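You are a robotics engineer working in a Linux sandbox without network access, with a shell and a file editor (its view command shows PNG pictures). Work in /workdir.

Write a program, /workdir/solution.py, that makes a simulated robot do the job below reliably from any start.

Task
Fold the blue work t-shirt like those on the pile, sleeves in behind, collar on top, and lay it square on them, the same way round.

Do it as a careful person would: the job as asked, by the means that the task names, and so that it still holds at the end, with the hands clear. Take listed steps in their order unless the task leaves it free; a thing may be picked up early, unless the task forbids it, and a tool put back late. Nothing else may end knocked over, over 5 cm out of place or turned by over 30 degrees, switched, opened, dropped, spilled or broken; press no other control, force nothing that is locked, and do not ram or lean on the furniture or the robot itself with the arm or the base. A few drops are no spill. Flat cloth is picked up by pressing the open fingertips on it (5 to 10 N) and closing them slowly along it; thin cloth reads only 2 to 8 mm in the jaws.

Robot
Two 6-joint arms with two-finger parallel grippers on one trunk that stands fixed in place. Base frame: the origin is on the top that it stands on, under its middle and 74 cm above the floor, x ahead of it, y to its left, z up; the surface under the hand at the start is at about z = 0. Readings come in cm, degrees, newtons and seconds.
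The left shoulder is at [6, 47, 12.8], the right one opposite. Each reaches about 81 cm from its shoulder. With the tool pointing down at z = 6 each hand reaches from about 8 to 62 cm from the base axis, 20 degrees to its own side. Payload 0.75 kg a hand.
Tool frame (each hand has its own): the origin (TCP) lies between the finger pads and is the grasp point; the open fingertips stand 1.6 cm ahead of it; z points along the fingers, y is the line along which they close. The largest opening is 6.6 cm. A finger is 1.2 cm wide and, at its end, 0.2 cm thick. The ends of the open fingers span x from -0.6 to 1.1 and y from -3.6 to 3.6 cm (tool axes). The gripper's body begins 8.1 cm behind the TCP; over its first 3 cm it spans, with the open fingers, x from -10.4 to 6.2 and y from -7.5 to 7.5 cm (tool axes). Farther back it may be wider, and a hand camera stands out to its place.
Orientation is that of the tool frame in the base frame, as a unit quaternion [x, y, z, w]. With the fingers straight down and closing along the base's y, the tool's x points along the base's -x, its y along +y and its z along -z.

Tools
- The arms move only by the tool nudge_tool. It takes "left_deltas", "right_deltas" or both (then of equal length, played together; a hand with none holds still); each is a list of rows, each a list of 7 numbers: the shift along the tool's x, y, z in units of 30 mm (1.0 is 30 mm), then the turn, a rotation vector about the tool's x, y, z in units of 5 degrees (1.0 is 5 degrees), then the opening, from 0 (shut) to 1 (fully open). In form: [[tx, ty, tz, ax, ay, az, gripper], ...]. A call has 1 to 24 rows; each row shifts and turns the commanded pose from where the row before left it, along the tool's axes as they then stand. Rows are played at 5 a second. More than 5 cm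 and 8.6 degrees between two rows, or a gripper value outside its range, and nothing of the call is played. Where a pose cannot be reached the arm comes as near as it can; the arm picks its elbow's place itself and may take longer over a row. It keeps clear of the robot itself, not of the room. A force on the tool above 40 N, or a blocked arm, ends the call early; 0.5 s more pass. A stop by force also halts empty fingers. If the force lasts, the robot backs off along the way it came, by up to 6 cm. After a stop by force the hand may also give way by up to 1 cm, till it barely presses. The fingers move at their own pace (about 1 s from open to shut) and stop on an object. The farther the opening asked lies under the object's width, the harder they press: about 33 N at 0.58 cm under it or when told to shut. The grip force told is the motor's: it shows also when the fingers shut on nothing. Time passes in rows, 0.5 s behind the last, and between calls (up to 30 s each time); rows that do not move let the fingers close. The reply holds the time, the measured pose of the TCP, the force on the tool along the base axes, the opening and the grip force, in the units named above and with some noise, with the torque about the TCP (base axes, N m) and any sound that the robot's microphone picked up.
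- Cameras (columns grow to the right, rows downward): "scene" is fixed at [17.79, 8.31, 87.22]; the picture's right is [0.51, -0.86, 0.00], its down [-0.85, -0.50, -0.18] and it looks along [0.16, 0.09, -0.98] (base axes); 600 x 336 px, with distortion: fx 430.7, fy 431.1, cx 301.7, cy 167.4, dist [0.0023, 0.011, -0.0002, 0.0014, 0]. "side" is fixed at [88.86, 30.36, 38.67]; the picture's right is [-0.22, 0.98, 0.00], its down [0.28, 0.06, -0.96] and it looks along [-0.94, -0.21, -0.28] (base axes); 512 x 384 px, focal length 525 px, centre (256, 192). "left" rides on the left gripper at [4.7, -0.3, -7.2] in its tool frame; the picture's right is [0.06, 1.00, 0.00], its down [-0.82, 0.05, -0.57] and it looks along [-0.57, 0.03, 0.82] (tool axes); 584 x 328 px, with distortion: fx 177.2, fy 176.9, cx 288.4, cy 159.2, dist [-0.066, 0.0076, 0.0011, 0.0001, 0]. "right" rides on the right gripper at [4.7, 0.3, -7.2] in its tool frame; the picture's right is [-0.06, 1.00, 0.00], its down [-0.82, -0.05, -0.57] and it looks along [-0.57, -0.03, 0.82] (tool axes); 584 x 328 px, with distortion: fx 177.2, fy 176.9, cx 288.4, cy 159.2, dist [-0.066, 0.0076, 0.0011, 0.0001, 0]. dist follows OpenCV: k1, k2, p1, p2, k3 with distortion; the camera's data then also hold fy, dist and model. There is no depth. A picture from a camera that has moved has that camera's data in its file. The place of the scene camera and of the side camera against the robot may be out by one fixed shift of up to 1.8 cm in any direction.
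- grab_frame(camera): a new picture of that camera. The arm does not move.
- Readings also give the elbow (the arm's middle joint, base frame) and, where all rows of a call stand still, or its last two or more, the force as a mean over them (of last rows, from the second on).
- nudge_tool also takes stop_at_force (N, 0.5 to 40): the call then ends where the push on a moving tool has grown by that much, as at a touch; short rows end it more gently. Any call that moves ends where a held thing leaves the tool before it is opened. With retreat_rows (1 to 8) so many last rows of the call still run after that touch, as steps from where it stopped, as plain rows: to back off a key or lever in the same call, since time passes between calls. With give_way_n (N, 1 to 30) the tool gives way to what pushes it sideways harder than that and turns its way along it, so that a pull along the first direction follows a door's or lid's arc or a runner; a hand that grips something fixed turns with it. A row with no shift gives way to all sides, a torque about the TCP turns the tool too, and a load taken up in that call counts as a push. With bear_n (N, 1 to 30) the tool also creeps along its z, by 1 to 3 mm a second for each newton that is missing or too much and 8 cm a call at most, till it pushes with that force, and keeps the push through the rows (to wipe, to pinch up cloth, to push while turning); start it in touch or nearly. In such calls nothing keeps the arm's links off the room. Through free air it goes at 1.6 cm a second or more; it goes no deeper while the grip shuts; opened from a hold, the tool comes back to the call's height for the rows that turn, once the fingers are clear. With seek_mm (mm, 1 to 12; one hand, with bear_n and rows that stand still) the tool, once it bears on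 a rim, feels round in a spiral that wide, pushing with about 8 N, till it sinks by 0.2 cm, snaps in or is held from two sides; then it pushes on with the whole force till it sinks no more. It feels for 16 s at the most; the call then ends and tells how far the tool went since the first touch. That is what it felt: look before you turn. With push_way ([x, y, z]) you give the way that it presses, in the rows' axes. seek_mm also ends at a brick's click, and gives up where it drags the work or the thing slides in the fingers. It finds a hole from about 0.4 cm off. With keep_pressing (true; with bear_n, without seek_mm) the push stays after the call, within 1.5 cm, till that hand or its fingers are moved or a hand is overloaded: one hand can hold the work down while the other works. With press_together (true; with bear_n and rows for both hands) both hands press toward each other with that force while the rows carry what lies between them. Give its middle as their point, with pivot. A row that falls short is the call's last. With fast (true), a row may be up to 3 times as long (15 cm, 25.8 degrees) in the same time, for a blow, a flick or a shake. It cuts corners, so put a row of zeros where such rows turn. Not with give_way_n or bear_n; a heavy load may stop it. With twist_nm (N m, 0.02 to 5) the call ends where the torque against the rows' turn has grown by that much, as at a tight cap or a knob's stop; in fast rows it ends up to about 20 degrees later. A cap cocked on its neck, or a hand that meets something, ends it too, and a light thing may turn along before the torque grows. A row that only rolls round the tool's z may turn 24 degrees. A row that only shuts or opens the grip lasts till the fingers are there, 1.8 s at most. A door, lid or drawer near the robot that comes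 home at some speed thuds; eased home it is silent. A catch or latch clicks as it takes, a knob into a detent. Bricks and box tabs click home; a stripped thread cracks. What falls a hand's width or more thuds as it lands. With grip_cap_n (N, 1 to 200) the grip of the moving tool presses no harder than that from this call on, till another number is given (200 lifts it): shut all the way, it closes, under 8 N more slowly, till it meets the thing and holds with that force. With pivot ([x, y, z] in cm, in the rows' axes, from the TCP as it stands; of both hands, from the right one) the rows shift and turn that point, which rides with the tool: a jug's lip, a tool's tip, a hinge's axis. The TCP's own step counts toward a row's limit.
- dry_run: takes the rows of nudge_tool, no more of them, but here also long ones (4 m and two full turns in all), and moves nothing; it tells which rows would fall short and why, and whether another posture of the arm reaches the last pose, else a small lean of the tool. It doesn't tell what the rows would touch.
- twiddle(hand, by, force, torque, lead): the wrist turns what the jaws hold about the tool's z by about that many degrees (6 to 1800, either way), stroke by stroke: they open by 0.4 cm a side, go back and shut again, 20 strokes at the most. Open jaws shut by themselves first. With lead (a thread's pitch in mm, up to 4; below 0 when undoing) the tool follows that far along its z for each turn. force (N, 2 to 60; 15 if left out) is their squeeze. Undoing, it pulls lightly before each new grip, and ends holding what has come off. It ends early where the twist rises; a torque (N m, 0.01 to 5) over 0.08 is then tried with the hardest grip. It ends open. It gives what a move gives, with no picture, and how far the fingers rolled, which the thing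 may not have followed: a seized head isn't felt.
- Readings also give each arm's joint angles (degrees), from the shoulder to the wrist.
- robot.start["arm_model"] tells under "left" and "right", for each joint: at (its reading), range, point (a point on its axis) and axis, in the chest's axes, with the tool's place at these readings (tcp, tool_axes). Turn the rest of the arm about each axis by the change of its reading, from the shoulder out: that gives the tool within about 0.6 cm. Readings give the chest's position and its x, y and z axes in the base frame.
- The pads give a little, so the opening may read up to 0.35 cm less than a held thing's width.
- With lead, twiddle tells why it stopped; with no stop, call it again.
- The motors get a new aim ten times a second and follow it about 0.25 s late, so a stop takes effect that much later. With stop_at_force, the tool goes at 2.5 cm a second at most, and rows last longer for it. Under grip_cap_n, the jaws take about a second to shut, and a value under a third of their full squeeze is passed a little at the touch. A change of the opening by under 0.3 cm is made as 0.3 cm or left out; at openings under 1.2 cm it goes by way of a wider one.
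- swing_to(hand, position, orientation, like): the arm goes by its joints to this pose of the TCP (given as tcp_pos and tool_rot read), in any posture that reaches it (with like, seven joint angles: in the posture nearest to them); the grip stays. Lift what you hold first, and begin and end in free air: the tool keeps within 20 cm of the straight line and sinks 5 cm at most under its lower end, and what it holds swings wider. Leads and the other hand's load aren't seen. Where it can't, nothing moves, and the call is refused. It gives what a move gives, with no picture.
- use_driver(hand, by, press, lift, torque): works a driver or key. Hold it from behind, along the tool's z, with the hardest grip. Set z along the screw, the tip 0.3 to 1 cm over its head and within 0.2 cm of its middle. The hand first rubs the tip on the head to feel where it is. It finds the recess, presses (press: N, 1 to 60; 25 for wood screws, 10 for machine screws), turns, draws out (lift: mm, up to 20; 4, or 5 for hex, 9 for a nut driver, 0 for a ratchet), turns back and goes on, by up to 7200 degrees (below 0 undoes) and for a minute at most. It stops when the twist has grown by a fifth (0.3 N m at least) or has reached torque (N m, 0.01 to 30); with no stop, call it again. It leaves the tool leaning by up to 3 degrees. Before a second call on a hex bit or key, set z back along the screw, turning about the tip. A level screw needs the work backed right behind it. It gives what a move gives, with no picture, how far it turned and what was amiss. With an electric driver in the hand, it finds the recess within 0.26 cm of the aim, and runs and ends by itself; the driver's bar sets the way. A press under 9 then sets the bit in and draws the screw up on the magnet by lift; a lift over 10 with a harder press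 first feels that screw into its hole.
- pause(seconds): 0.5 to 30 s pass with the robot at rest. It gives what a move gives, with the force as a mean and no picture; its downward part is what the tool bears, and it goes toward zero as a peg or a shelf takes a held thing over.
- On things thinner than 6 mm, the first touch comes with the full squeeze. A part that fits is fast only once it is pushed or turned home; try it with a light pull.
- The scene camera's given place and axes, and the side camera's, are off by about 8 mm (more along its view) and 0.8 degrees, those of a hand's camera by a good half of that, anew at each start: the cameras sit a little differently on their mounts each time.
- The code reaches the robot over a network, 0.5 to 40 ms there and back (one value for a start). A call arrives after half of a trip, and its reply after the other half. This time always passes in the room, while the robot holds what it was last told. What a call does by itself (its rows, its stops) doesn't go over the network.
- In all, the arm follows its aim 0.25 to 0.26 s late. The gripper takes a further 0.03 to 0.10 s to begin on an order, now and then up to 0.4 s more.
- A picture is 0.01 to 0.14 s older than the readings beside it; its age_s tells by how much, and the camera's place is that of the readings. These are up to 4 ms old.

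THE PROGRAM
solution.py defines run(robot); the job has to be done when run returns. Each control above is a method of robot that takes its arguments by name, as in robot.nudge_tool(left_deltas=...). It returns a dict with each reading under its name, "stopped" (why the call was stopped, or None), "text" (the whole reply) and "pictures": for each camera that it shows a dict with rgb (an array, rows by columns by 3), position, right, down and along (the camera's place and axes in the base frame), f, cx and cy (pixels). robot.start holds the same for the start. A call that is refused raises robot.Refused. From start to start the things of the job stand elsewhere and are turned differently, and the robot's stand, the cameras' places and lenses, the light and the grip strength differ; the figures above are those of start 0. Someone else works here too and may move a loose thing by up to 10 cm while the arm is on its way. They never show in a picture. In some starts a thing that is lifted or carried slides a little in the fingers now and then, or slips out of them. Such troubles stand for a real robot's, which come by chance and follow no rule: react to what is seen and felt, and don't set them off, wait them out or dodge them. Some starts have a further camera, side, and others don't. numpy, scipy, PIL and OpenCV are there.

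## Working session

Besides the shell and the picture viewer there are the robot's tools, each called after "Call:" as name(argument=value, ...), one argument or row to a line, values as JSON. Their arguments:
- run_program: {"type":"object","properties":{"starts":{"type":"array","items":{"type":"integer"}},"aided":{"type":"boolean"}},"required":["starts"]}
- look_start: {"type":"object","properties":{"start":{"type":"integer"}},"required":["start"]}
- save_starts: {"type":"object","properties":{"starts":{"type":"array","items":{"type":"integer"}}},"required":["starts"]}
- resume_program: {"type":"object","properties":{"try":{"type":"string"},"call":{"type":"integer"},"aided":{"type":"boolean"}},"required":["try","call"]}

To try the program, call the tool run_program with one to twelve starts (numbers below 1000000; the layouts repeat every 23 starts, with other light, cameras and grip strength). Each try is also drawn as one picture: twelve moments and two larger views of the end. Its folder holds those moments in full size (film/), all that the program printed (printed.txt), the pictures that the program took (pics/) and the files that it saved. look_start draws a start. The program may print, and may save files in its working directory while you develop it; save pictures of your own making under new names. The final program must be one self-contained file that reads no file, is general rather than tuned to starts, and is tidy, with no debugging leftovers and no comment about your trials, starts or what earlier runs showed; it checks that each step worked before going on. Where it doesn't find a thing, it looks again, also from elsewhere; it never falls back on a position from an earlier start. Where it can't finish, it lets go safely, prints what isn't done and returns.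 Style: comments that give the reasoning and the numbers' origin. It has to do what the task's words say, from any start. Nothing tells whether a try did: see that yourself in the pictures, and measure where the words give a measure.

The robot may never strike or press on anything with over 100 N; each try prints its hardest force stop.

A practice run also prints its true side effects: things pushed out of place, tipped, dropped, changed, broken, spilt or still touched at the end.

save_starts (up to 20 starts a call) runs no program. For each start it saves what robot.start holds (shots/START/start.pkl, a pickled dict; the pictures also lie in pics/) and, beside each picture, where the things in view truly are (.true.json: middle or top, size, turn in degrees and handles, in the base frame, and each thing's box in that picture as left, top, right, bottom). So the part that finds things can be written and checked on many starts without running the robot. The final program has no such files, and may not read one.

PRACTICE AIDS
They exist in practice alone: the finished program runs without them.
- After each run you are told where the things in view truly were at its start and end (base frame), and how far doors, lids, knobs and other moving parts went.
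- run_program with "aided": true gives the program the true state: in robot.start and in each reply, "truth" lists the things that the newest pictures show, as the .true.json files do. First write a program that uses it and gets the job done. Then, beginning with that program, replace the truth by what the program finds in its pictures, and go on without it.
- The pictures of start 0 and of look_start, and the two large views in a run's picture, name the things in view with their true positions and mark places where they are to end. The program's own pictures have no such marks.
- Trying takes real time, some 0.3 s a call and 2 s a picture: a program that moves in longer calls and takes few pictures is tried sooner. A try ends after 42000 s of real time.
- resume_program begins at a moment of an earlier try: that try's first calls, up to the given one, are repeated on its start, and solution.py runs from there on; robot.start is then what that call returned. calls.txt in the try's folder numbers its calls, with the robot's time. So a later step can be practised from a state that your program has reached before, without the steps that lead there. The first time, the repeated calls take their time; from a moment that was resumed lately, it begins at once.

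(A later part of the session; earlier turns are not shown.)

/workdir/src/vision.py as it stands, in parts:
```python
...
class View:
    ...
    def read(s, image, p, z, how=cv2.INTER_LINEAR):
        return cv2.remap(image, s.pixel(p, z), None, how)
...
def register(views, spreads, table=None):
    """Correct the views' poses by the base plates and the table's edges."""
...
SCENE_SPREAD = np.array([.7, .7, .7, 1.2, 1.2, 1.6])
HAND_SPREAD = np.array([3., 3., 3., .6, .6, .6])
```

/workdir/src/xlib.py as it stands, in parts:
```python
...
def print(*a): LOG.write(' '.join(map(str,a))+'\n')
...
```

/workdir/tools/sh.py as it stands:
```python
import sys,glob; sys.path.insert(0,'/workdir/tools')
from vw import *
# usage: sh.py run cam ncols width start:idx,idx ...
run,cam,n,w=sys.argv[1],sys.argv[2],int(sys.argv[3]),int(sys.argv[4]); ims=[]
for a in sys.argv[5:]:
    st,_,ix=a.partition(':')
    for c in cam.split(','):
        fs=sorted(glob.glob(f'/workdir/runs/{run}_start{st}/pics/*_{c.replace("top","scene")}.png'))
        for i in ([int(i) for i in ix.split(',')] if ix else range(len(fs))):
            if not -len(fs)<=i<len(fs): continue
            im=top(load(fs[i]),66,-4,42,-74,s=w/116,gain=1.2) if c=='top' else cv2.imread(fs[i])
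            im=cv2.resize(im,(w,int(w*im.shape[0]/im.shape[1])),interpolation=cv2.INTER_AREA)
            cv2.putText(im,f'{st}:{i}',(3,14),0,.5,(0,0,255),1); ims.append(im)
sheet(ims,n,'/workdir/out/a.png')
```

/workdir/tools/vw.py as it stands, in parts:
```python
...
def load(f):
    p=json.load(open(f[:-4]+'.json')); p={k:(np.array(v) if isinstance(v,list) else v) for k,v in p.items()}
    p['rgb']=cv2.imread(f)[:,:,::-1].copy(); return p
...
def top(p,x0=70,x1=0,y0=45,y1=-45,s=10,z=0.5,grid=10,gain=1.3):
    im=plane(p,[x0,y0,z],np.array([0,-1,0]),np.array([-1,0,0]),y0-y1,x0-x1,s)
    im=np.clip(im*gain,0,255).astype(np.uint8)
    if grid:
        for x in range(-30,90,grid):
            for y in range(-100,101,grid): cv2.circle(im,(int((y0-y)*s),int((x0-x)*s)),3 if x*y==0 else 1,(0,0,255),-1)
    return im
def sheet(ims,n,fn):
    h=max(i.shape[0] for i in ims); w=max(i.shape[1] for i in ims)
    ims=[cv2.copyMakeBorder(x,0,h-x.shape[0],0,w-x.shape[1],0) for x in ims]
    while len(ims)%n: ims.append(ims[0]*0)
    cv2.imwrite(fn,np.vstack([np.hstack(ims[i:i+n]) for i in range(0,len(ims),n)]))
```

View /workdir/start0/pics/000_scene.png

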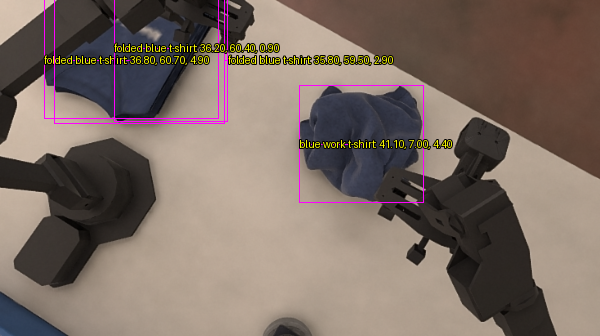

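```bash
cd /workdir; which gcc cc g++ clang tcc rustc; python -c "import numba" ; python -c "import mujoco"; ls runs/006_start16/pics | tr '\n' ' '; cat runs/006_start16/solution.py | tail -60; python tools/sh.py 006 scene 3 560 16
```

```text
000_left.json 000_left.png 000_right.json 000_right.png 000_scene.json 000_scene.png 000_side.json 000_side.png 001_scene.json 001_scene.png 008_scene.json 008_scene.png 009_side.json 009_side.png 013_scene.json 013_scene.png 014_side.json 014_side.png 016_scene.json 016_scene.png 017_side.json 017_side.png 020_scene.json 020_scene.png 021_side.json 021_side.png 025_scene.json 025_scene.png 026_side.json 026_side.png 028_scene.json 028_scene.png 029_side.json 029_side.png 032_scene.json 032_scene.png 033_side.json 033_side.png 034_left.json 034_left.png 035_right.json 035_right.png import sys,os; sys.path.insert(0,'/workdir/src')
from xlib import *
L,R='left','right'
def run(robot):
    try: run_(robot)
    except Short: pass
def run_(robot):
    st=int(os.getcwd().split('start')[-1])
    a=A(robot); a.look('scene')
    K=lambda i:np.array(a.tee['own_corners'][i])
    def inward(p,c,d=1.5):
        v=(np.array(c)-p)[:2]; return p[:2]+d*v/np.linalg.norm(v)
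    def park(): a.go({L:[36,45,38,'a',20,0],R:[36,-45,38,'a',20,0]})
    a.go({R:[34,-35,30,'a',0,0],L:[None,None,30,'a']})
    a.pinch({L:inward(K(1),a.tee['centre'])})
    a.go({L:[None,None,25]},{L:[34,6,66,'a',95]},step=7)
    if st in (0,21):
        a.go({L:[34,0,66,'a',95]},{'n':2})
        a.look('scene','side')
        q=K(0); y=az(R,q); u=np.array([np.cos(np.radians(y)),np.sin(np.radians(y)),0])
        a.go({R:[*(q-14*u+[0,0,5]),'a',50,0,1]},{R:[*(q+1*u+[0,0,.5]),'a',50],'n':4})
        a.look('scene','side',R)
        a.grip(0,[R]); a.look('scene','side',R)
        if np.linalg.norm(K(0)-a.last['right_tcp_pos'])>5: return
        a.go({L:[42,22,64,'a',90],R:[42,-22,64,'a',90]},{'n':3},step=6)
        a.look('scene','side')
        a.go({L:[56,22,55,'a',90],R:[56,-22,55,'a',90]},{L:[50,22,40,'a',70],R:[50,-22,40,'a',70]},{L:[28,22,12,'a',20],R:[28,-22,12,'a',20]},{L:[8,22,4,'a',0],R:[8,-22,4,'a',0]},step=4.5)
    else:
        a.go({L:[34,-2,62,'a',95]},{L:[38,40,58,'a',95]},step=5)
        a.look('scene','side')
        a.pinch({R:inward(K(3),a.pose[L][:3])})
        a.go({R:[38,-30,50,'a',70],L:[38,35,60,'a',90]},{R:[38,-38,62,'a',90],L:[38,38,62,'a',90]},{'n':3},step=6)
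        a.look('scene','side')
        a.go({R:[30,-38,50,'a',70],L:[30,38,50,'a',70]},{R:[50,-38,20,'a',30],L:[50,38,20,'a',30]},step=4.5)
        a.look('scene','side')
        keep,free=(R,L) if st in(4,6) else (L,R); sg=1 if free==L else -1
        a.drop([free],up=3)
        a.go({free:[34,sg*45,35,'a',0]})
        a.look('scene','side')
        a.pinch({free:inward(K(2),a.tee['centre'])})
        w=33 if keep==R else 27
        a.go({R:[40,-w+5,45,'a',60],L:[40,w-5,45,'a',60]},{R:[42,-w,62,'a',90],L:[42,w,62,'a',90]},{'n':3},step=6)
        a.look('scene','side')
        a.go({L:[54,w,58,'a',90],R:[54,-w,58,'a',90]},{L:[50,w,40,'a',70],R:[50,-w,40,'a',70]},{L:[32,w,12,'a',20],R:[32,-w,12,'a',20]},{L:[24,w,5,'a',0],R:[24,-w,5,'a',0]},step=4.5)
    a.look('scene','side')
    a.drop(H); park()
    a.look('scene','side',L,R)which: no gcc in (/usr/local/sbin:/usr/local/bin:/usr/sbin:/usr/bin:/sbin:/bin)
which: no cc in (/usr/local/sbin:/usr/local/bin:/usr/sbin:/usr/bin:/sbin:/bin)
which: no g++ in (/usr/local/sbin:/usr/local/bin:/usr/sbin:/usr/bin:/sbin:/bin)
which: no clang in (/usr/local/sbin:/usr/local/bin:/usr/sbin:/usr/bin:/sbin:/bin)
which: no tcc in (/usr/local/sbin:/usr/local/bin:/usr/sbin:/usr/bin:/sbin:/bin)
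which: no rustc in (/usr/local/sbin:/usr/local/bin:/usr/sbin:/usr/bin:/sbin:/bin)
Traceback (most recent call last):
  File "<string>", line 1, in <module>
    import numba
ModuleNotFoundError: No module named 'numba'
```

View /workdir/out/a.png

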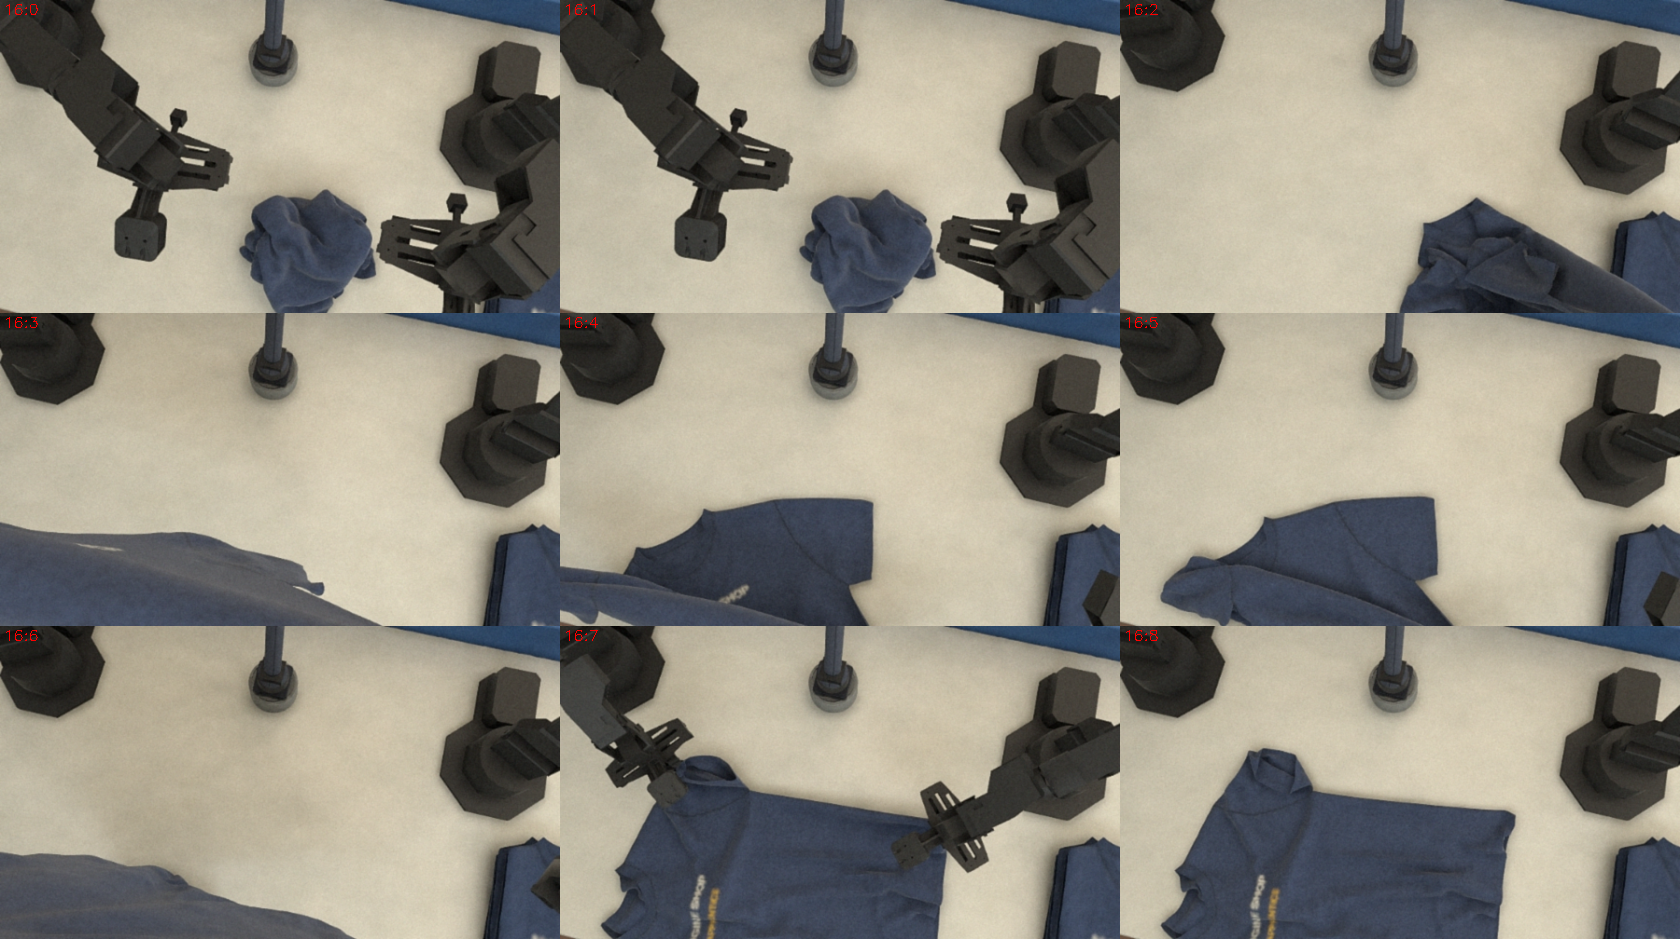

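```bash
cd /workdir; python -c "import mujoco; print(mujoco.__version__)"; python -m pip list 2>/dev/null | head -70; nproc; free -g
```

```text
3.10.0
2
               total        used        free      shared  buff/cache   available
Mem:               3           0           3           0           0           3
Swap:              0           0           0
```

```bash
cd /workdir; cat > /tmp/t1.py <<'E'
import sys; sys.path[:0]=['/workdir/src','/workdir/tools']
from vw import *
a=top(load('runs/006_start16/pics/016_scene.png'),55,15,35,-25,s=14,grid=5,gain=1.7)
b=top(load('runs/006_start16/pics/032_scene.png'),60,10,35,-40,s=11.2,grid=5,gain=1.7)
sheet([a,b],2,'out/a.png')
E
python /tmp/t1.py; python - <<'E'
import json
for s in (0,3,8):
    for t in json.load(open(f'/workdir/shots/{s}/pics/000_scene.true.json'))['things']: print(s,{k:v for k,v in t.items() if k!='box'})
E
ls /workdir/shots
```

```text
0 {'name': 'blue work t-shirt', 'centre': [41.1, 7.0, 4.4], 'corners': [[30.9, 13.9, 3.5], [37.7, -5.2, 0.9], [56.1, 4.4, 0.7], [48.7, 18.9, 0.8]], 'top_z': 11.7, 'own_corners': [[38.7, 0.5, 0.1], [48.7, 18.9, 0.8], [49.0, 8.7, 0.1], [46.2, 5.9, 0.1]], 'lies_open': 0.14, 'neck': [50.9, 9.6, 0.1]}
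0 {'name': 'folded blue t-shirt', 'centre': [36.8, 60.7, 4.9], 'size': [28.6, 37.2, 2.0], 'yaw': 93.0, 'tilt': 0, 'foot_top_z': [3.9, 5.9]}
0 {'name': 'folded blue t-shirt', 'centre': [35.8, 59.5, 2.9], 'size': [28.6, 37.2, 2.0], 'yaw': 94.0, 'tilt': 0, 'foot_top_z': [1.6, 4.1]}
0 {'name': 'folded blue t-shirt', 'centre': [36.2, 60.4, 0.9], 'size': [28.6, 37.2, 2.0], 'yaw': 92.0, 'tilt': 0, 'foot_top_z': [-0.4, 2.2]}
3 {'name': 'blue work t-shirt', 'centre': [23.5, 16.2, 4.4], 'corners': [[34.6, 10.8, 3.5], [25.2, 28.8, 0.9], [8.3, 16.8, 0.7], [17.5, 3.4, 0.9]], 'top_z': 11.7, 'own_corners': [[25.0, 23.0, 0.1], [17.5, 3.4, 0.9], [15.8, 13.5, 0.1], [18.2, 16.6, 0.1]], 'lies_open': 0.14, 'neck': [14.2, 12.4, 0.1]}
3 {'name': 'folded blue t-shirt', 'centre': [31.0, -23.1, 4.9], 'size': [28.6, 37.2, 2.0], 'yaw': -101.0, 'tilt': 0, 'foot_top_z': [3.9, 5.9]}
3 {'name': 'folded blue t-shirt', 'centre': [32.1, -23.2, 2.9], 'size': [28.6, 37.2, 2.0], 'yaw': -100.0, 'tilt': 0, 'foot_top_z': [1.6, 4.1]}
3 {'name': 'folded blue t-shirt', 'centre': [31.4, -23.4, 0.9], 'size': [28.6, 37.2, 2.0], 'yaw': -102.0, 'tilt': 0, 'foot_top_z': [-0.4, 2.2]}
8 {'name': 'blue work t-shirt', 'centre': [28.5, -20.9, 4.4], 'corners': [[17.6, -15.2, 3.5], [26.5, -33.5, 0.9], [43.7, -21.9, 0.7], [34.8, -8.3, 0.9]], 'top_z': 11.7, 'own_corners': [[26.8, -27.7, 0.1], [34.8, -8.3, 0.9], [36.2, -18.4, 0.1], [33.8, -21.5, 0.1]], 'lies_open': 0.14, 'neck': [37.9, -17.4, 0.1]}
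8 {'name': 'folded blue t-shirt', 'centre': [28.7, 15.9, 4.9], 'size': [28.6, 37.2, 2.0], 'yaw': 82.0, 'tilt': 0, 'foot_top_z': [3.9, 5.9]}
8 {'name': 'folded blue t-shirt', 'centre': [27.5, 16.1, 2.9], 'size': [28.6, 37.2, 2.0], 'yaw': 83.0, 'tilt': 0, 'foot_top_z': [1.6, 4.1]}
8 {'name': 'folded blue t-shirt', 'centre': [28.2, 16.6, 0.9], 'size': [28.6, 37.2, 2.0], 'yaw': 81.0, 'tilt': 0, 'foot_top_z': [-0.4, 2.2]}
0
1
10
11
12
13
14
15
16
17
18
19
2
20
21
22
3
4
5
6
7
8
9
```

View /workdir/out/a.png

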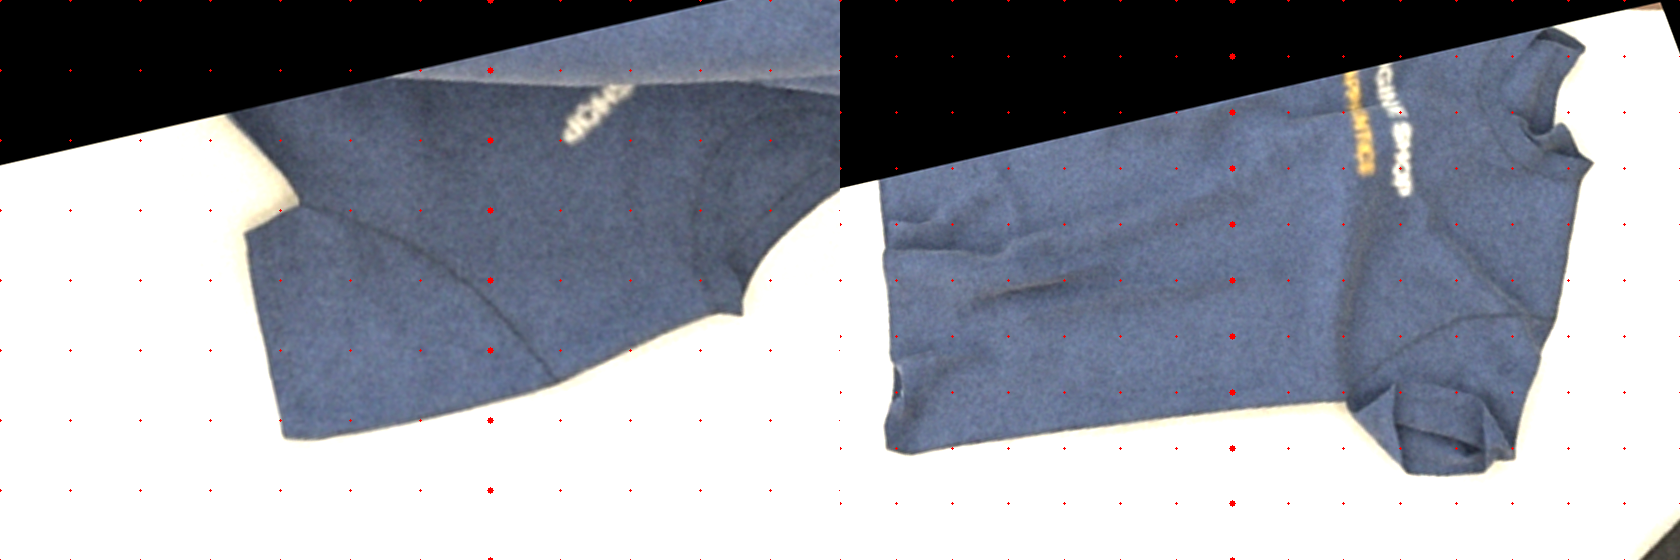

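```bash
cd /workdir; grep -h "# laid\|# flap" runs/008_*/log.txt | cut -c1-200; tail -3 runs/006_start16/log.txt | cut -c1-400; cat > /tmp/t1.py <<'E'
import sys; sys.path[:0]=['/workdir/src','/workdir/tools']
from vw import *
ims=[]
for s in (8,11,15,31,34,38,54,57,77,80,84):
    fs=sorted(glob.glob(f'runs/008_start{s}/pics/*_scene.png'))
    if len(fs)>5:
        im=top(load(fs[5]),64,4,2,-74,s=7,grid=10,gain=1.5); cv2.putText(im,str(s),(3,14),0,.5,(0,0,255),1); ims.append(im)
sheet(ims,3,'out/a.png')
E
python /tmp/t1.py
```

```text
  # flap {'centre': [44.0, -10.8, 2.2], 'top_z': 21.7, 'own_corners': [[38.2, -10.2, 0.2], [48.9, -37.9, 21.5], [23.8, -4.7, 0.1], [55.8, 0.3, -11.8]], 'lies_open': 0.34, 'neck': [43.3, 11.5, 6.1]}
  # laid {'centre': [39.2, -28.0, 1.2], 'top_z': 6.4, 'own_corners': [[15.5, -56.3, 0.2], [49.8, -63.3, 3.1], [50.4, -18.1, 1.2], [20.8, -11.8, 0.1]], 'lies_open': 0.57, 'neck': [42.0, -16.5, 2.7]}
  # flap {'centre': [34.2, -33.9, 3.4], 'top_z': 22.1, 'own_corners': [[38.3, -40.2, 0.9], [48.9, -37.4, 21.8], [33.8, -38.2, 0.1], [46.2, -33.6, 0.1]], 'lies_open': 0.19, 'neck': [20.2, -22.8, 0.2]}
  # laid {'centre': [40.1, -29.6, 1.7], 'top_z': 6.2, 'own_corners': [[26.6, -43.8, 0.2], [50.0, -65.0, 0.7], [37.1, -23.5, 4.2], [34.1, -18.7, 0.3]], 'lies_open': 0.44, 'neck': [46.4, -18.2, 2.1]}
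  # flap {'centre': [42.3, -4.7, 3.8], 'top_z': 21.7, 'own_corners': [[30.6, -8.4, 0.9], [49.3, -37.3, 20.3], [18.5, -8.4, 0.2], [53.3, 22.2, 0.8]], 'lies_open': 0.4, 'neck': [34.8, 17.3, 6.1]}
  # laid {'centre': [34.9, -31.0, 0.9], 'top_z': 5.0, 'own_corners': [[15.8, -64.1, 0.2], [52.5, -63.3, 2.4], [43.1, -13.1, 1.4], [29.9, -15.5, 0.1]], 'lies_open': 0.64, 'neck': [32.2, -8.5, 1.0]}
  # flap {'centre': [41.9, -13.2, 2.7], 'top_z': 21.5, 'own_corners': [[43.8, -13.2, 0.2], [47.4, -38.3, 21.5], [17.3, -5.3, 0.1], [56.2, -15.0, 2.5]], 'lies_open': 0.4, 'neck': [38.7, 11.0, 6.1]}
  # laid {'centre': [36.2, -29.5, 0.9], 'top_z': 5.3, 'own_corners': [[15.7, -61.5, 0.2], [49.9, -63.0, 2.2], [44.0, -12.8, 2.6], [29.3, -12.4, 0.2]], 'lies_open': 0.63, 'neck': [34.4, -16.5, 0.6]}
  # flap {'centre': [34.7, -35.6, 3.7], 'top_z': 22.4, 'own_corners': [[37.7, -44.6, 1.9], [48.6, -37.8, 21.3], [40.0, -40.5, 0.1], [47.3, -31.0, 0.1]], 'lies_open': 0.21, 'neck': [20.2, -23.8, 0.8]}
  # laid {'centre': [45.9, -25.4, 1.9], 'top_z': 7.9, 'own_corners': [[36.1, -37.8, 0.2], [50.4, -63.8, 1.6], [28.3, -20.2, 0.2], [42.6, -14.6, 0.1]], 'lies_open': 0.33, 'neck': [44.8, -14.0, 3.3]}
    left [36.0, 45.0, 38.0, -3.8, 20.0, 0.0] err [-0.23, 0.04, -0.31] [-0.0, 0.4, 0.1] F [-5.7, 0.5, -9.4]  open 3.33
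    right [36.0, -45.0, 38.0, 3.8, 20.0, 0.0] err [-0.25, -0.32, -0.36] [0.9, 0.4, 0.1] F [-6.3, -0.4, -9.3]  open 3.29
  tee {'centre': [42.3, -2.4, 0.8], 'top_z': 4.1, 'own_corners': [[61.4, 32.2, 0.4], [20.4, 29.5, 1.3], [20.6, -24.4, 2.3], [50.9, -11.4, 0.3]], 'lies_open': 0.67, 'neck': [49.2, -29.5, 0.2]}
```

View /workdir/out/a.png

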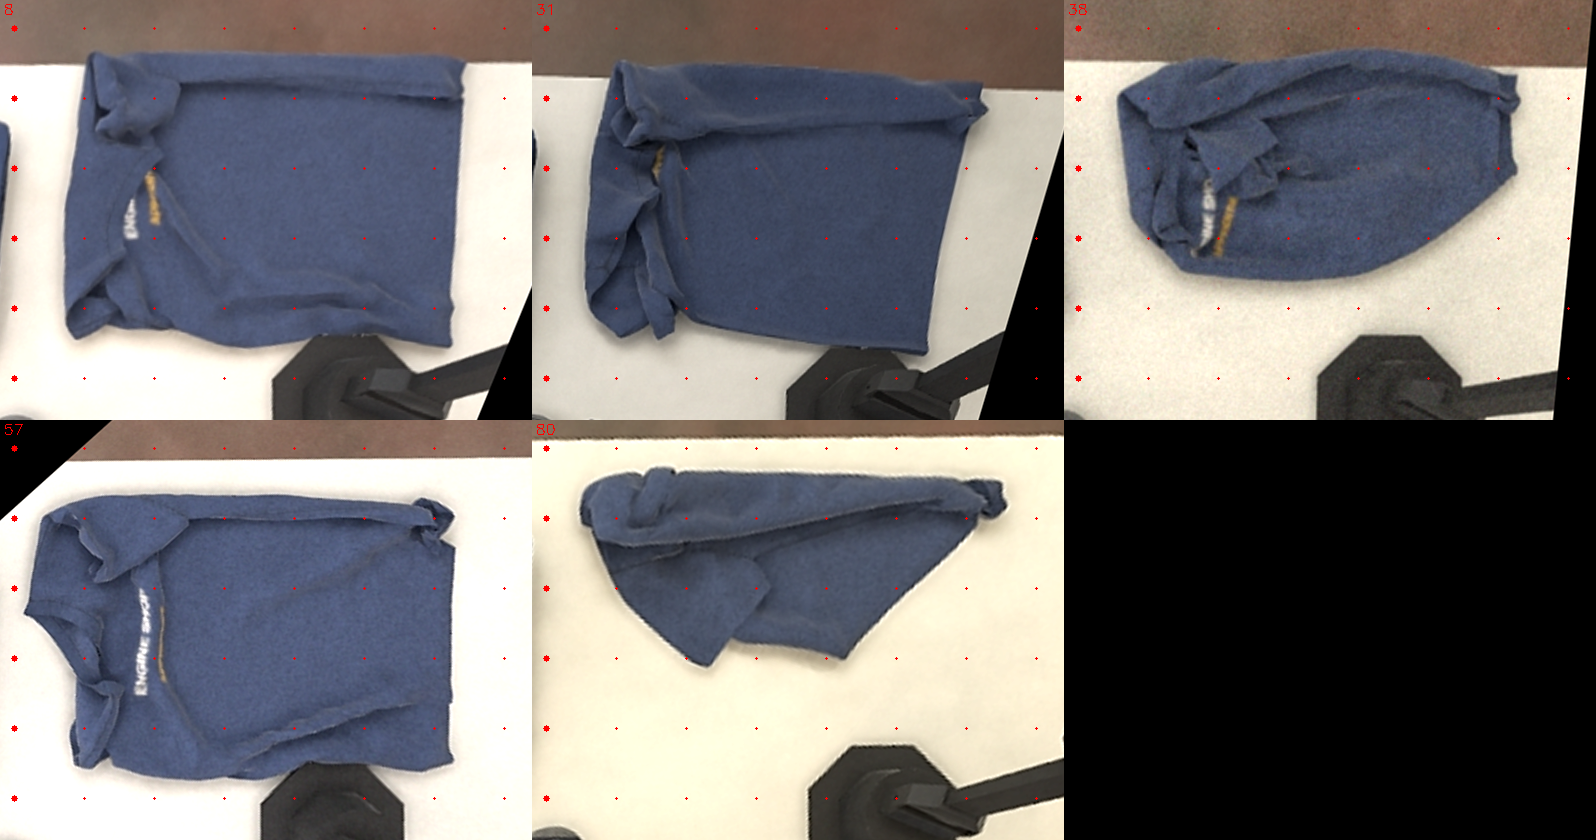

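```bash
cd /workdir; cat > /tmp/t1.py <<'E'
import sys,pickle; sys.path[:0]=['/workdir/src','/workdir/tools']
from vision import *
from vw import sheet
ims=[]
for s in (8,3,16,6):
    d=pickle.load(open(f'/workdir/runs/009_start{s}/survey.pkl','rb'))
    if s==8: print([(e[0],list(e[1])) for e in d])
    pile=[t for t in d[0][2] if t['name'].startswith('folded') and t['centre'][2]>4] or [t for t in d[1][2] if t['name'].startswith('folded')]
    c=np.array(pile[0]['centre'][:2]); print(s,c,pile[0]['yaw'])
    V=[View(d[1][1]['scene'],1),View(d[3][1]['left'],1),View(d[3][1]['right'],1),View(d[4][1]['left'],1),View(d[4][1]['right'],1)]
    tb=register(V,np.array([SCENE_SPREAD]+4*[HAND_SPREAD]))
    g=c+np.stack(np.meshgrid(np.arange(26,-26,-1/6),np.arange(26,-26,-1/6),indexing='ij'),-1)
    for v in V:
        ims.append(np.clip(v.read(v.rgb,g,5.9)*300,0,255).astype(np.uint8)[:,:,::-1].copy())
sheet(ims,5,'out/a.png')
E
python /tmp/t1.py
```

```text
[('start', ['scene', 'left', 'right']), ('park', ['scene']), ('view(28, 72, 39, -90)', ['left', 'right']), ('view(30, 54, 40, -90)', ['left', 'right']), ('view(28, 34, 40, -90)', ['left', 'right']), ('view(26, 14, 39, -90)', ['left', 'right']), ('pushed', ['scene', 'left']), ('pushed', ['scene', 'left'])]Traceback (most recent call last):
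  File "/tmp/t1.py", line 8, in <module>
    pile=[t for t in d[0][2] if t['name'].startswith('folded') and t['centre'][2]>4] or [t for t in d[1][2] if t['name'].startswith('folded')]
                                ~^^^^^^^^
TypeError: string indices must be integers, not 'str'
```

View /workdir/out/a.png

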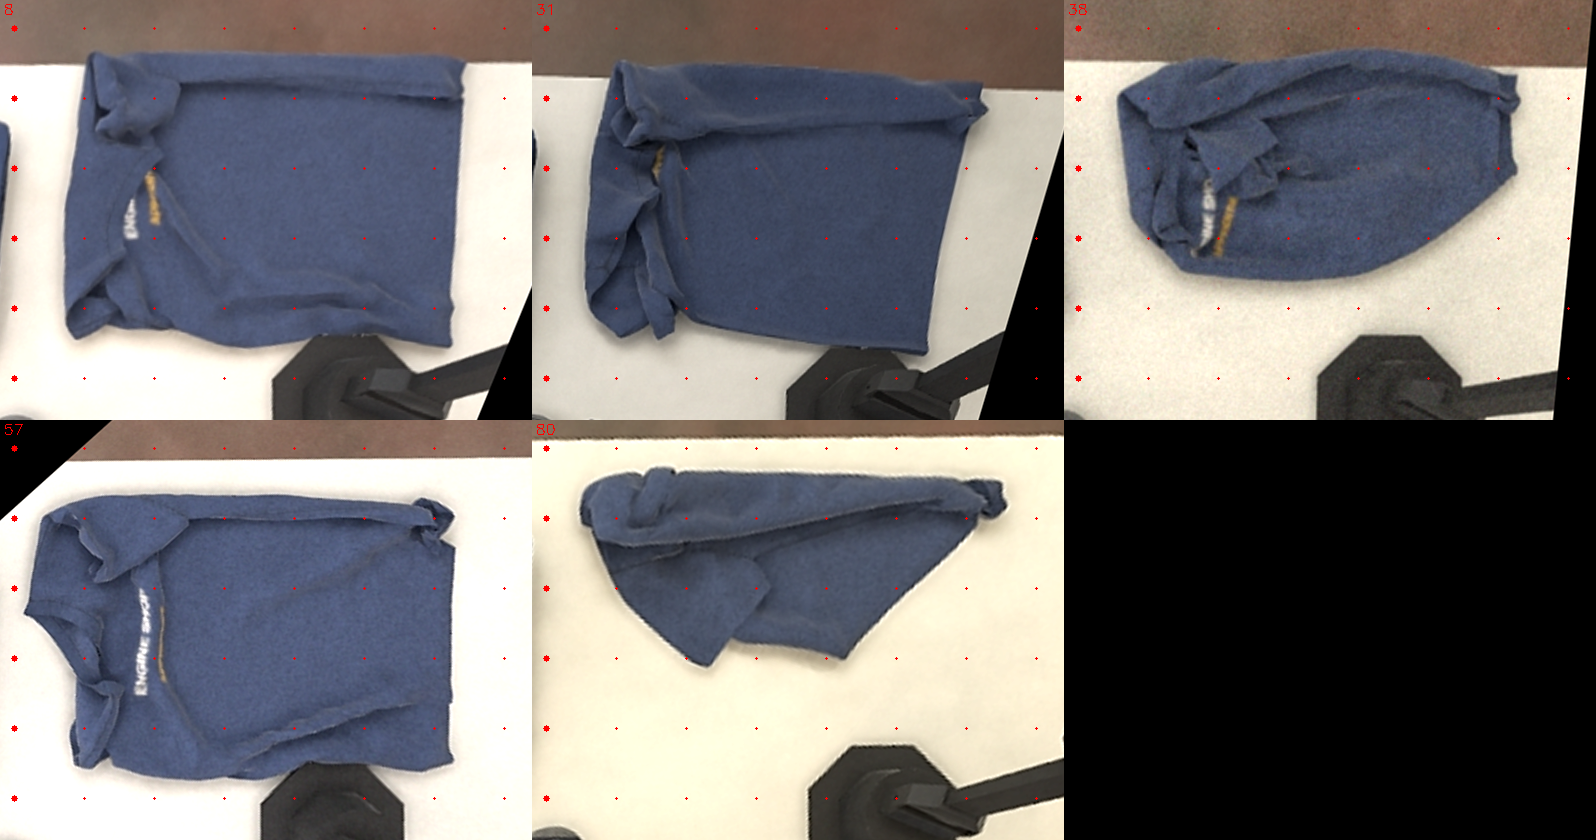

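```bash
cd /workdir; sed -i "s#^    pile=.*#    import json; pile=[t for t in json.load(open(f'shots/{s}/pics/000_scene.true.json'))['things']+json.load(open(f'shots/{s}/pics/000_left.true.json'))['things'] if t['name'].startswith('folded') and t['centre'][2]>4]#" /tmp/t1.py; python /tmp/t1.py && echo ok
```

```text
[('start', ['scene', 'left', 'right']), ('park', ['scene']), ('view(28, 72, 39, -90)', ['left', 'right']), ('view(30, 54, 40, -90)', ['left', 'right']), ('view(28, 34, 40, -90)', ['left', 'right']), ('view(26, 14, 39, -90)', ['left', 'right']), ('pushed', ['scene', 'left']), ('pushed', ['scene', 'left'])]
8 [28.7 15.9] 82.0
3 [ 31.  -23.1] -101.0
16 [36.4 63.4] 89.0Traceback (most recent call last):
  File "/tmp/t1.py", line 9, in <module>
    c=np.array(pile[0]['centre'][:2]); print(s,c,pile[0]['yaw'])
               ~~~~^^^
IndexError: list index out of range
```

```bash
cd /workdir; sed -i "s#for s in (8,3,16,6)#for s in (8,3,16,14)#" /tmp/t1.py; python /tmp/t1.py >/dev/null && echo ok
```

```text
ok
```

View /workdir/out/a.png

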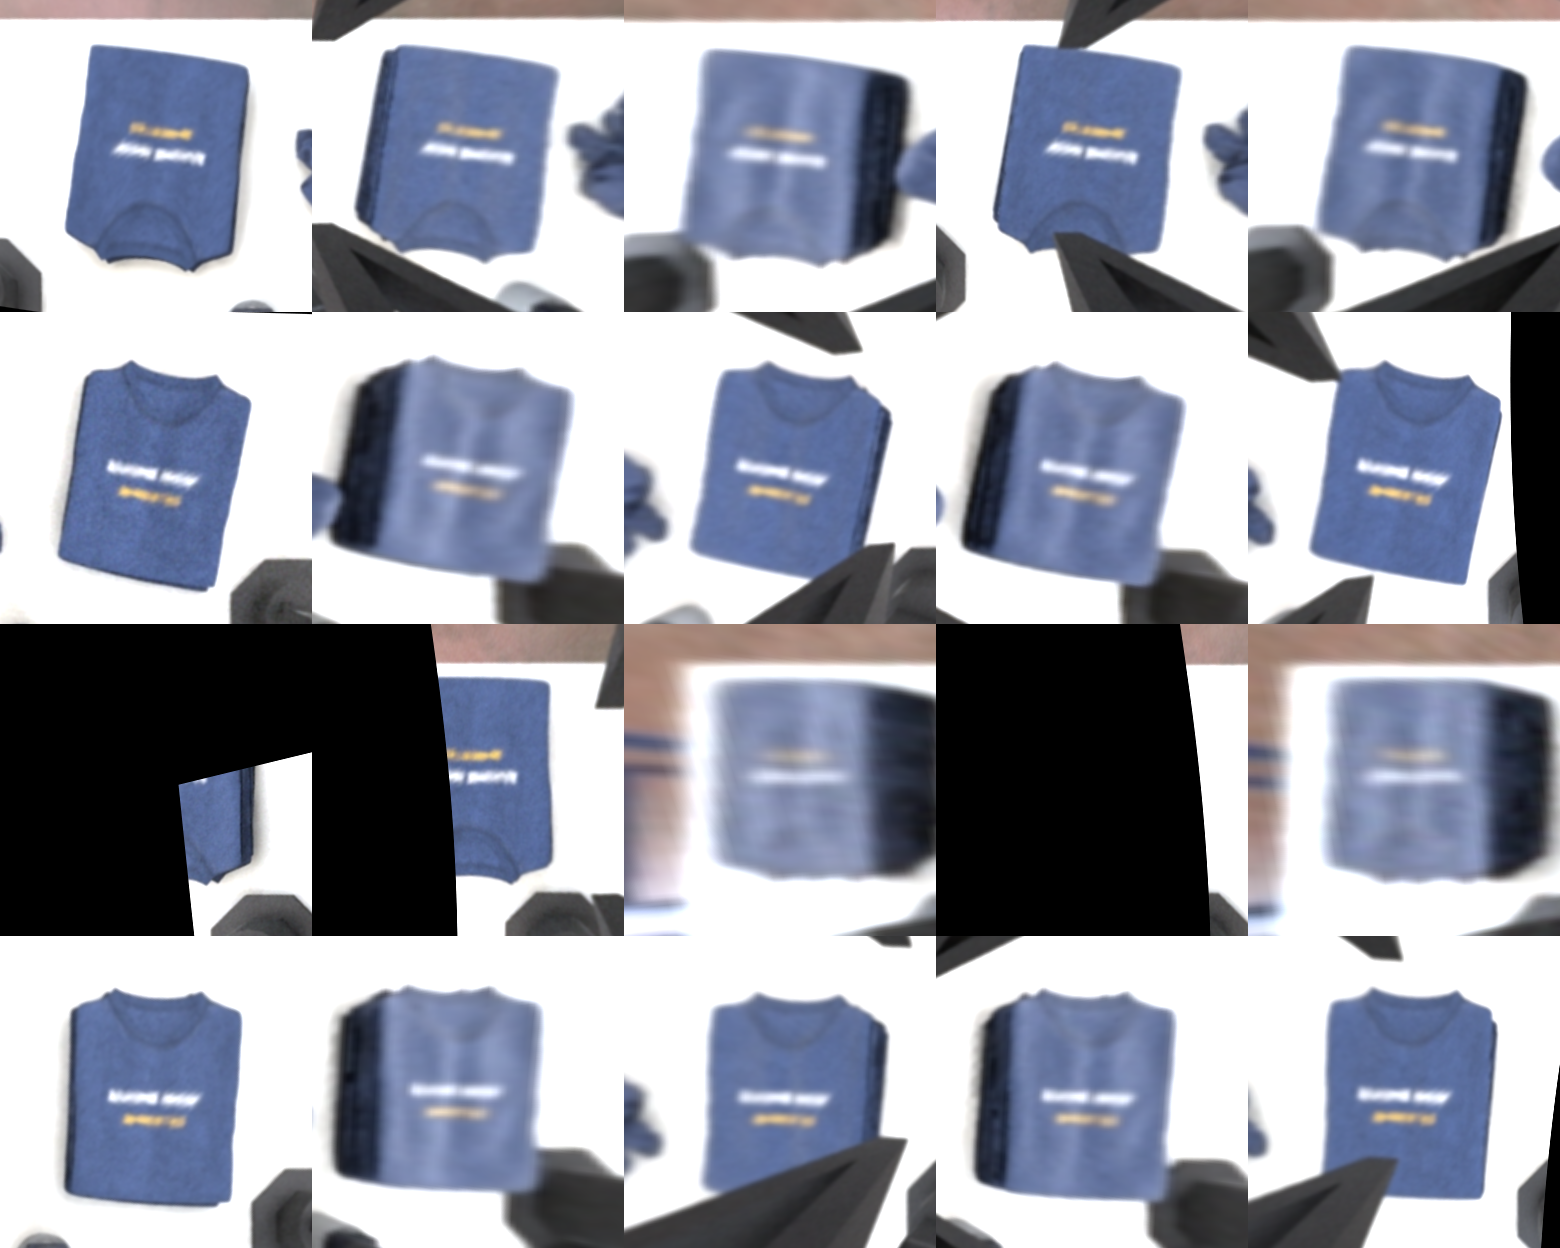

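```bash
cd /workdir; cat solution.py | sed -n 8,90p; for s in 4 9 3; do echo == $s; grep -v "joints allow" runs/009_start$s/log.txt | cut -c1-170 | tail -n +7 | head -16; done
```

```text
def ang(v): return np.degrees(np.arctan2(v[1],v[0]))
def run_(robot):
    st=int(os.getcwd().split('start')[-1])
    T={}; out=[]
    def look(tag,*cams):
        pics={}
        for c in cams:
            r=robot.grab_frame(camera=c); pics[c]=r['pictures'][c]
            for t in r.get('truth',[]):
                if t['name'].startswith('blue'): T['tee']=t
                elif t['name'].startswith('folded'): T[int(t['centre'][2]//2)]=t
        log('  #',tag,[(T[k]['centre'][:2],T[k]['yaw']) for k in (2,1,0) if k in T])
        out.append((tag,pics,dict(T),{k:v for k,v in a.last.items() if k not in('pictures','truth')} if a else None)); pickle.dump(out,open('survey.pkl','wb'))
    a=None
    look('start','scene','left','right')
    side=1 if 2 not in T or T[2]['centre'][1]>0 else -1
    a=Arms(robot,side); M=a.mirror
    a.go({h:[None,None,max(30,a.pose[h][2])] for h in (P,N)})
    a.go({P:[30,52,38,0,0,1],N:[30,-52,38,0,0,1]},step=12); look('park','scene')
    for q in [(28,72,39,-90),(30,54,40,-90),(28,34,40,-90),(26,14,39,-90)]:
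        a.go({P:[q[0],q[1],q[2],q[3],0,1],N:[q[0],-q[1],q[2],-q[3],0,1]} if q[1]<70 else {P:[q[0],q[1],q[2],q[3],0,1]},step=12); look(f'view{q}','left','right')
    a.go({N:[30,-52,38,0,0,1],P:[30,40,30,0,0,1]},step=12)
    def pile(): return M(T[2]['centre'])[:2], side*((T[2]['yaw'])%180-90)
    home=pile()[0]
    def push(d,lengthwise):
        c,yaw=pile(); e=np.array([np.cos(np.radians(yaw)),np.sin(np.radians(yaw))]); f=np.array([-e[1],e[0]])
        n,half=(e,17) if lengthwise else (f,14.3)
        n=n*np.sign(n@d); w=unit(d); p=c-w*(half+1)/(w@n)
        tw=a.twist_for(P,p,ang(n)+90,0); s=p-4*n
        a.go({P:[*s,14,tw,0,1]},{P:[*s,3.5]},ease=58.5)
        a.go({P:[*p,3.5]},{P:[*(p+d),3.5]},{'n':2},step=2.5,ease=58.5)
        a.go({P:[*(p+d-3*n),4]},{P:[None,None,20]},{P:[30,50,38,0]},ease=58.5)
        log('   wanted',rr(c+d)); look('pushed','scene',a.name[P])
    if home[1]<45:
        if home[0]<35: push(np.array([37.5-home[0],0]),True)
        push(np.array([37.5,51])-pile()[0],False)
    push(np.array([36,18])-pile()[0] if home[1]<45 else np.array([36,40])-pile()[0],False)
    d=home-pile()[0]
    if abs(d[1])>2: push(np.array([0,d[1]]),False)
    d=home-pile()[0]
    if abs(d[0])>2: push(np.array([d[0],0]),True)
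== 4
t=5.7 w=4 n=6 P[30.0, 54.0, 40.0, -90.0] t4 e[0.2, 0.4, -0.2] F[8.0, 3.0, 8.0] o6.6 N[30.0, -54.0, 40.0, 90.0] t4 e[-0.3, -0.1, -0.4] F[-4.0, 2.0, -9.0] o6.6
  # view(30, 54, 40, -90) [([37.0, 54.0], 95.0), ([36.0, 52.6], 96.0), ([36.5, 53.6], 93.0)]
t=6.8 w=6 n=2 P[28.0, 34.0, 40.0, -90.0] t4 e[-0.2, 0.2, -0.2] F[-6.0, 4.0, -10.0] o6.6 N[28.0, -34.0, 40.0, 90.0] t4 e[-0.2, -0.3, -0.2] F[-7.0, -4.0, -11.0] o6.6
  # view(28, 34, 40, -90) [([37.0, 54.0], 95.0), ([36.0, 52.6], 96.0), ([36.5, 53.6], 93.0)]
t=7.8 w=7 n=2 P[26.0, 14.0, 39.0, -90.0] t15 e[-0.2, 0.2, 0.1] F[-6.0, 10.0, -12.0] o6.6 N[26.0, -14.0, 39.0, 90.0] t14 e[-0.2, -0.4, -0.0] F[-6.0, -10.0, -13.0] o6.6
  # view(26, 14, 39, -90) [([37.0, 54.0], 95.0), ([36.0, 52.6], 96.0), ([36.5, 53.6], 93.0)]
t=10.0 w=9 n=8 P[30.0, 40.0, 30.0, 0.0] t0 e[0.0, -0.1, -0.0] F[8.0, -2.0, 7.0] o6.6 N[30.0, -52.0, 38.0, 0.0] t0 e[-0.6, -0.0, -0.2] F[-5.0, 1.0, -5.0] o6.6
t=12.0 w=10 n=7 P[37.8, 73.4, 3.5, 95.0] t0 e[-0.0, -0.4, -0.2] F[2.0, 1.0, 4.0] o6.6
t=14.5 w=14 n=10 P[37.1, 55.5, 3.5, 95.0] t0 e[-0.1, -0.1, -0.5] F[10.0, 5.0, -3.0] o6.6
t=16.9 w=16 n=9 P[30.0, 50.0, 38.0, 0.0] t0 e[0.1, 0.3, -0.5] F[-1.0, -0.0, -7.0] o6.6
   wanted [36.0, 40.0]
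  # pushed [([37.9, 39.6], 101.0), ([36.9, 39.6], 101.0), ([37.3, 40.0], 99.0)]
t=18.9 w=19 n=7 P[38.7, 20.1, 3.5, -79.0] t0 e[0.1, -0.2, 0.8] F[2.0, -2.0, 4.0] o6.6
t=21.4 w=24 n=10 P[37.9, 38.4, 3.5, -79.0] t0 e[0.0, -0.6, -0.2] F[11.0, -4.0, -0.0] o6.6
t=23.7 w=25 n=9 P[30.0, 50.0, 38.0, 0.0] t0 e[0.0, 0.1, -0.4] F[-4.0, -1.0, -7.0] o6.6
   wanted [37.9, 54.0]
== 9
t=5.4 w=4 n=6 P[30.0, 54.0, 40.0, -90.0] t4 e[0.2, 0.2, 0.2] F[8.0, 2.0, 8.0] o6.61 N[30.0, -54.0, 40.0, 90.0] t4 e[-0.2, -0.1, -0.2] F[-7.0, 1.0, -10.0] o6.61
  # view(30, 54, 40, -90) [([30.0, 20.6], 73.0), ([28.9, 20.1], 74.0), ([29.7, 20.3], 72.0)]
t=6.3 w=6 n=2 P[28.0, 34.0, 40.0, -90.0] t4 e[0.1, 0.0, 0.2] F[-5.0, 2.0, -10.0] o6.61 N[28.0, -34.0, 40.0, 90.0] t4 e[-0.1, -0.7, 0.1] F[-6.0, -3.0, -9.0] o6.61
  # view(28, 34, 40, -90) [([30.0, 20.6], 73.0), ([28.9, 20.1], 74.0), ([29.7, 20.3], 72.0)]
t=7.4 w=7 n=2 P[26.0, 14.0, 39.0, -90.0] t15 e[-0.1, 0.1, 0.0] F[-5.0, 9.0, -10.0] o6.61 N[26.0, -14.0, 39.0, 90.0] t14 e[-0.1, -0.4, -0.2] F[-4.0, -9.0, -9.0] o6.61
  # view(26, 14, 39, -90) [([30.0, 20.6], 73.0), ([28.9, 20.1], 74.0), ([29.7, 20.3], 72.0)]
t=9.6 w=9 n=8 P[30.0, 40.0, 30.0, 0.0] t0 e[0.1, -0.3, -0.0] F[7.0, -2.0, 5.0] o6.61 N[30.0, -52.0, 38.0, 0.0] t0 e[-0.1, 0.1, -0.3] F[-7.0, 0.0, -8.0] o6.61
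t=11.3 w=10 n=6 P[7.4, 21.8, 3.5, -17.0] t0 e[0.3, 0.2, 0.0] F[1.0, -1.0, 4.0] o6.61
t=13.3 w=13 n=7 P[18.7, 20.6, 3.5, -17.0] t0 e[-0.1, 0.3, -0.3] F[-5.0, 8.0, 1.0] o6.61
t=15.4 w=14 n=8 P[30.0, 50.0, 38.0, 0.0] t0 e[-0.2, 0.1, -0.3] F[-5.0, -0.0, -8.0] o6.61
   wanted [37.5, 20.6]
  # pushed [([30.0, 20.6], 73.0), ([28.9, 20.1], 74.0), ([29.7, 20.3], 72.0)]
t=17.6 w=17 n=8 P[25.2, 1.9, 3.5, -107.0] t0 e[0.3, 0.2, -0.2] F[0.0, -0.0, 4.0] o6.61
t=21.5 w=26 n=17 P[33.8, 36.1, 3.5, -107.0] t0 e[-0.0, -0.1, -0.2] F[8.0, -6.0, -1.0] o6.59
t=24.0 w=28 n=9 P[30.0, 50.0, 38.0, 0.0] t0 e[-0.2, -0.0, -0.4] F[-6.0, -0.0, -8.0] o6.61
   wanted [37.5, 51.0]
== 3
t=5.7 w=4 n=6 P[30.0, 54.0, 40.0, -90.0] t4 e[0.1, 0.1, 0.1] F[8.0, 3.0, 11.0] o6.59 N[30.0, -54.0, 40.0, 90.0] t4 e[-0.1, 0.1, -0.2] F[-5.0, 1.0, -9.0] o6.59
  # view(30, 54, 40, -90) [([31.0, -23.1], -101.0), ([32.1, -23.2], -100.0), ([31.4, -23.4], -102.0)]
t=6.7 w=6 n=2 P[28.0, 34.0, 40.0, -90.0] t4 e[-0.3, 0.0, -0.2] F[-6.0, 3.0, -10.0] o6.59 N[28.0, -34.0, 40.0, 90.0] t4 e[-0.2, -0.3, -0.1] F[-5.0, -3.0, -9.0] o6.59
  # view(28, 34, 40, -90) [([31.0, -23.1], -101.0), ([32.1, -23.2], -100.0), ([31.4, -23.4], -102.0)]
t=7.7 w=7 n=2 P[26.0, 14.0, 39.0, -90.0] t15 e[-0.4, 0.1, -0.5] F[-6.0, 9.0, -12.0] o6.59 N[26.0, -14.0, 39.0, 90.0] t14 e[-0.3, -0.2, -0.3] F[-5.0, -8.0, -10.0] o6.59
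  # view(26, 14, 39, -90) [([31.0, -23.1], -101.0), ([32.1, -23.2], -100.0), ([31.4, -23.4], -102.0)]
t=9.9 w=9 n=8 P[30.0, 40.0, 30.0, 0.0] t0 e[0.1, -0.0, 0.1] F[8.0, -2.0, 7.0] o6.59 N[30.0, -52.0, 38.0, 0.0] t0 e[-0.2, 0.0, -0.1] F[-7.0, 1.0, -8.0] o6.59
t=11.8 w=10 n=6 P[8.7, 22.3, 3.5, 11.0] t0 e[0.5, 0.1, -0.0] F[-1.0, -2.0, 5.0] o6.59
t=13.7 w=13 n=7 P[19.2, 23.1, 3.5, 11.0] t0 e[-0.1, 0.4, -0.2] F[-6.0, 9.0, -0.0] o6.59
t=15.8 w=15 n=7 P[30.0, 50.0, 38.0, 0.0] t0 e[-0.3, 0.1, -0.2] F[-6.0, -1.0, -10.0] o6.59
   wanted [37.5, 23.1]
  # pushed [([38.3, -22.8], -98.0), ([32.1, -23.2], -100.0), ([31.4, -23.4], -102.0)]
t=18.0 w=17 n=8 P[39.3, 3.4, 3.5, -82.0] t0 e[0.1, -0.0, 0.2] F[2.0, -3.0, 4.0] o6.59
t=21.8 w=23 n=16 P[37.9, 35.6, 3.5, -82.0] t0 e[0.2, -0.3, -0.2] F[12.0, -6.0, -3.0] o6.59
t=24.1 w=25 n=9 P[30.0, 50.0, 38.0, 0.0] t0 e[-0.0, 0.1, -0.4] F[-3.0, -1.0, -8.0] o6.59
   wanted [37.5, 51.0]
```

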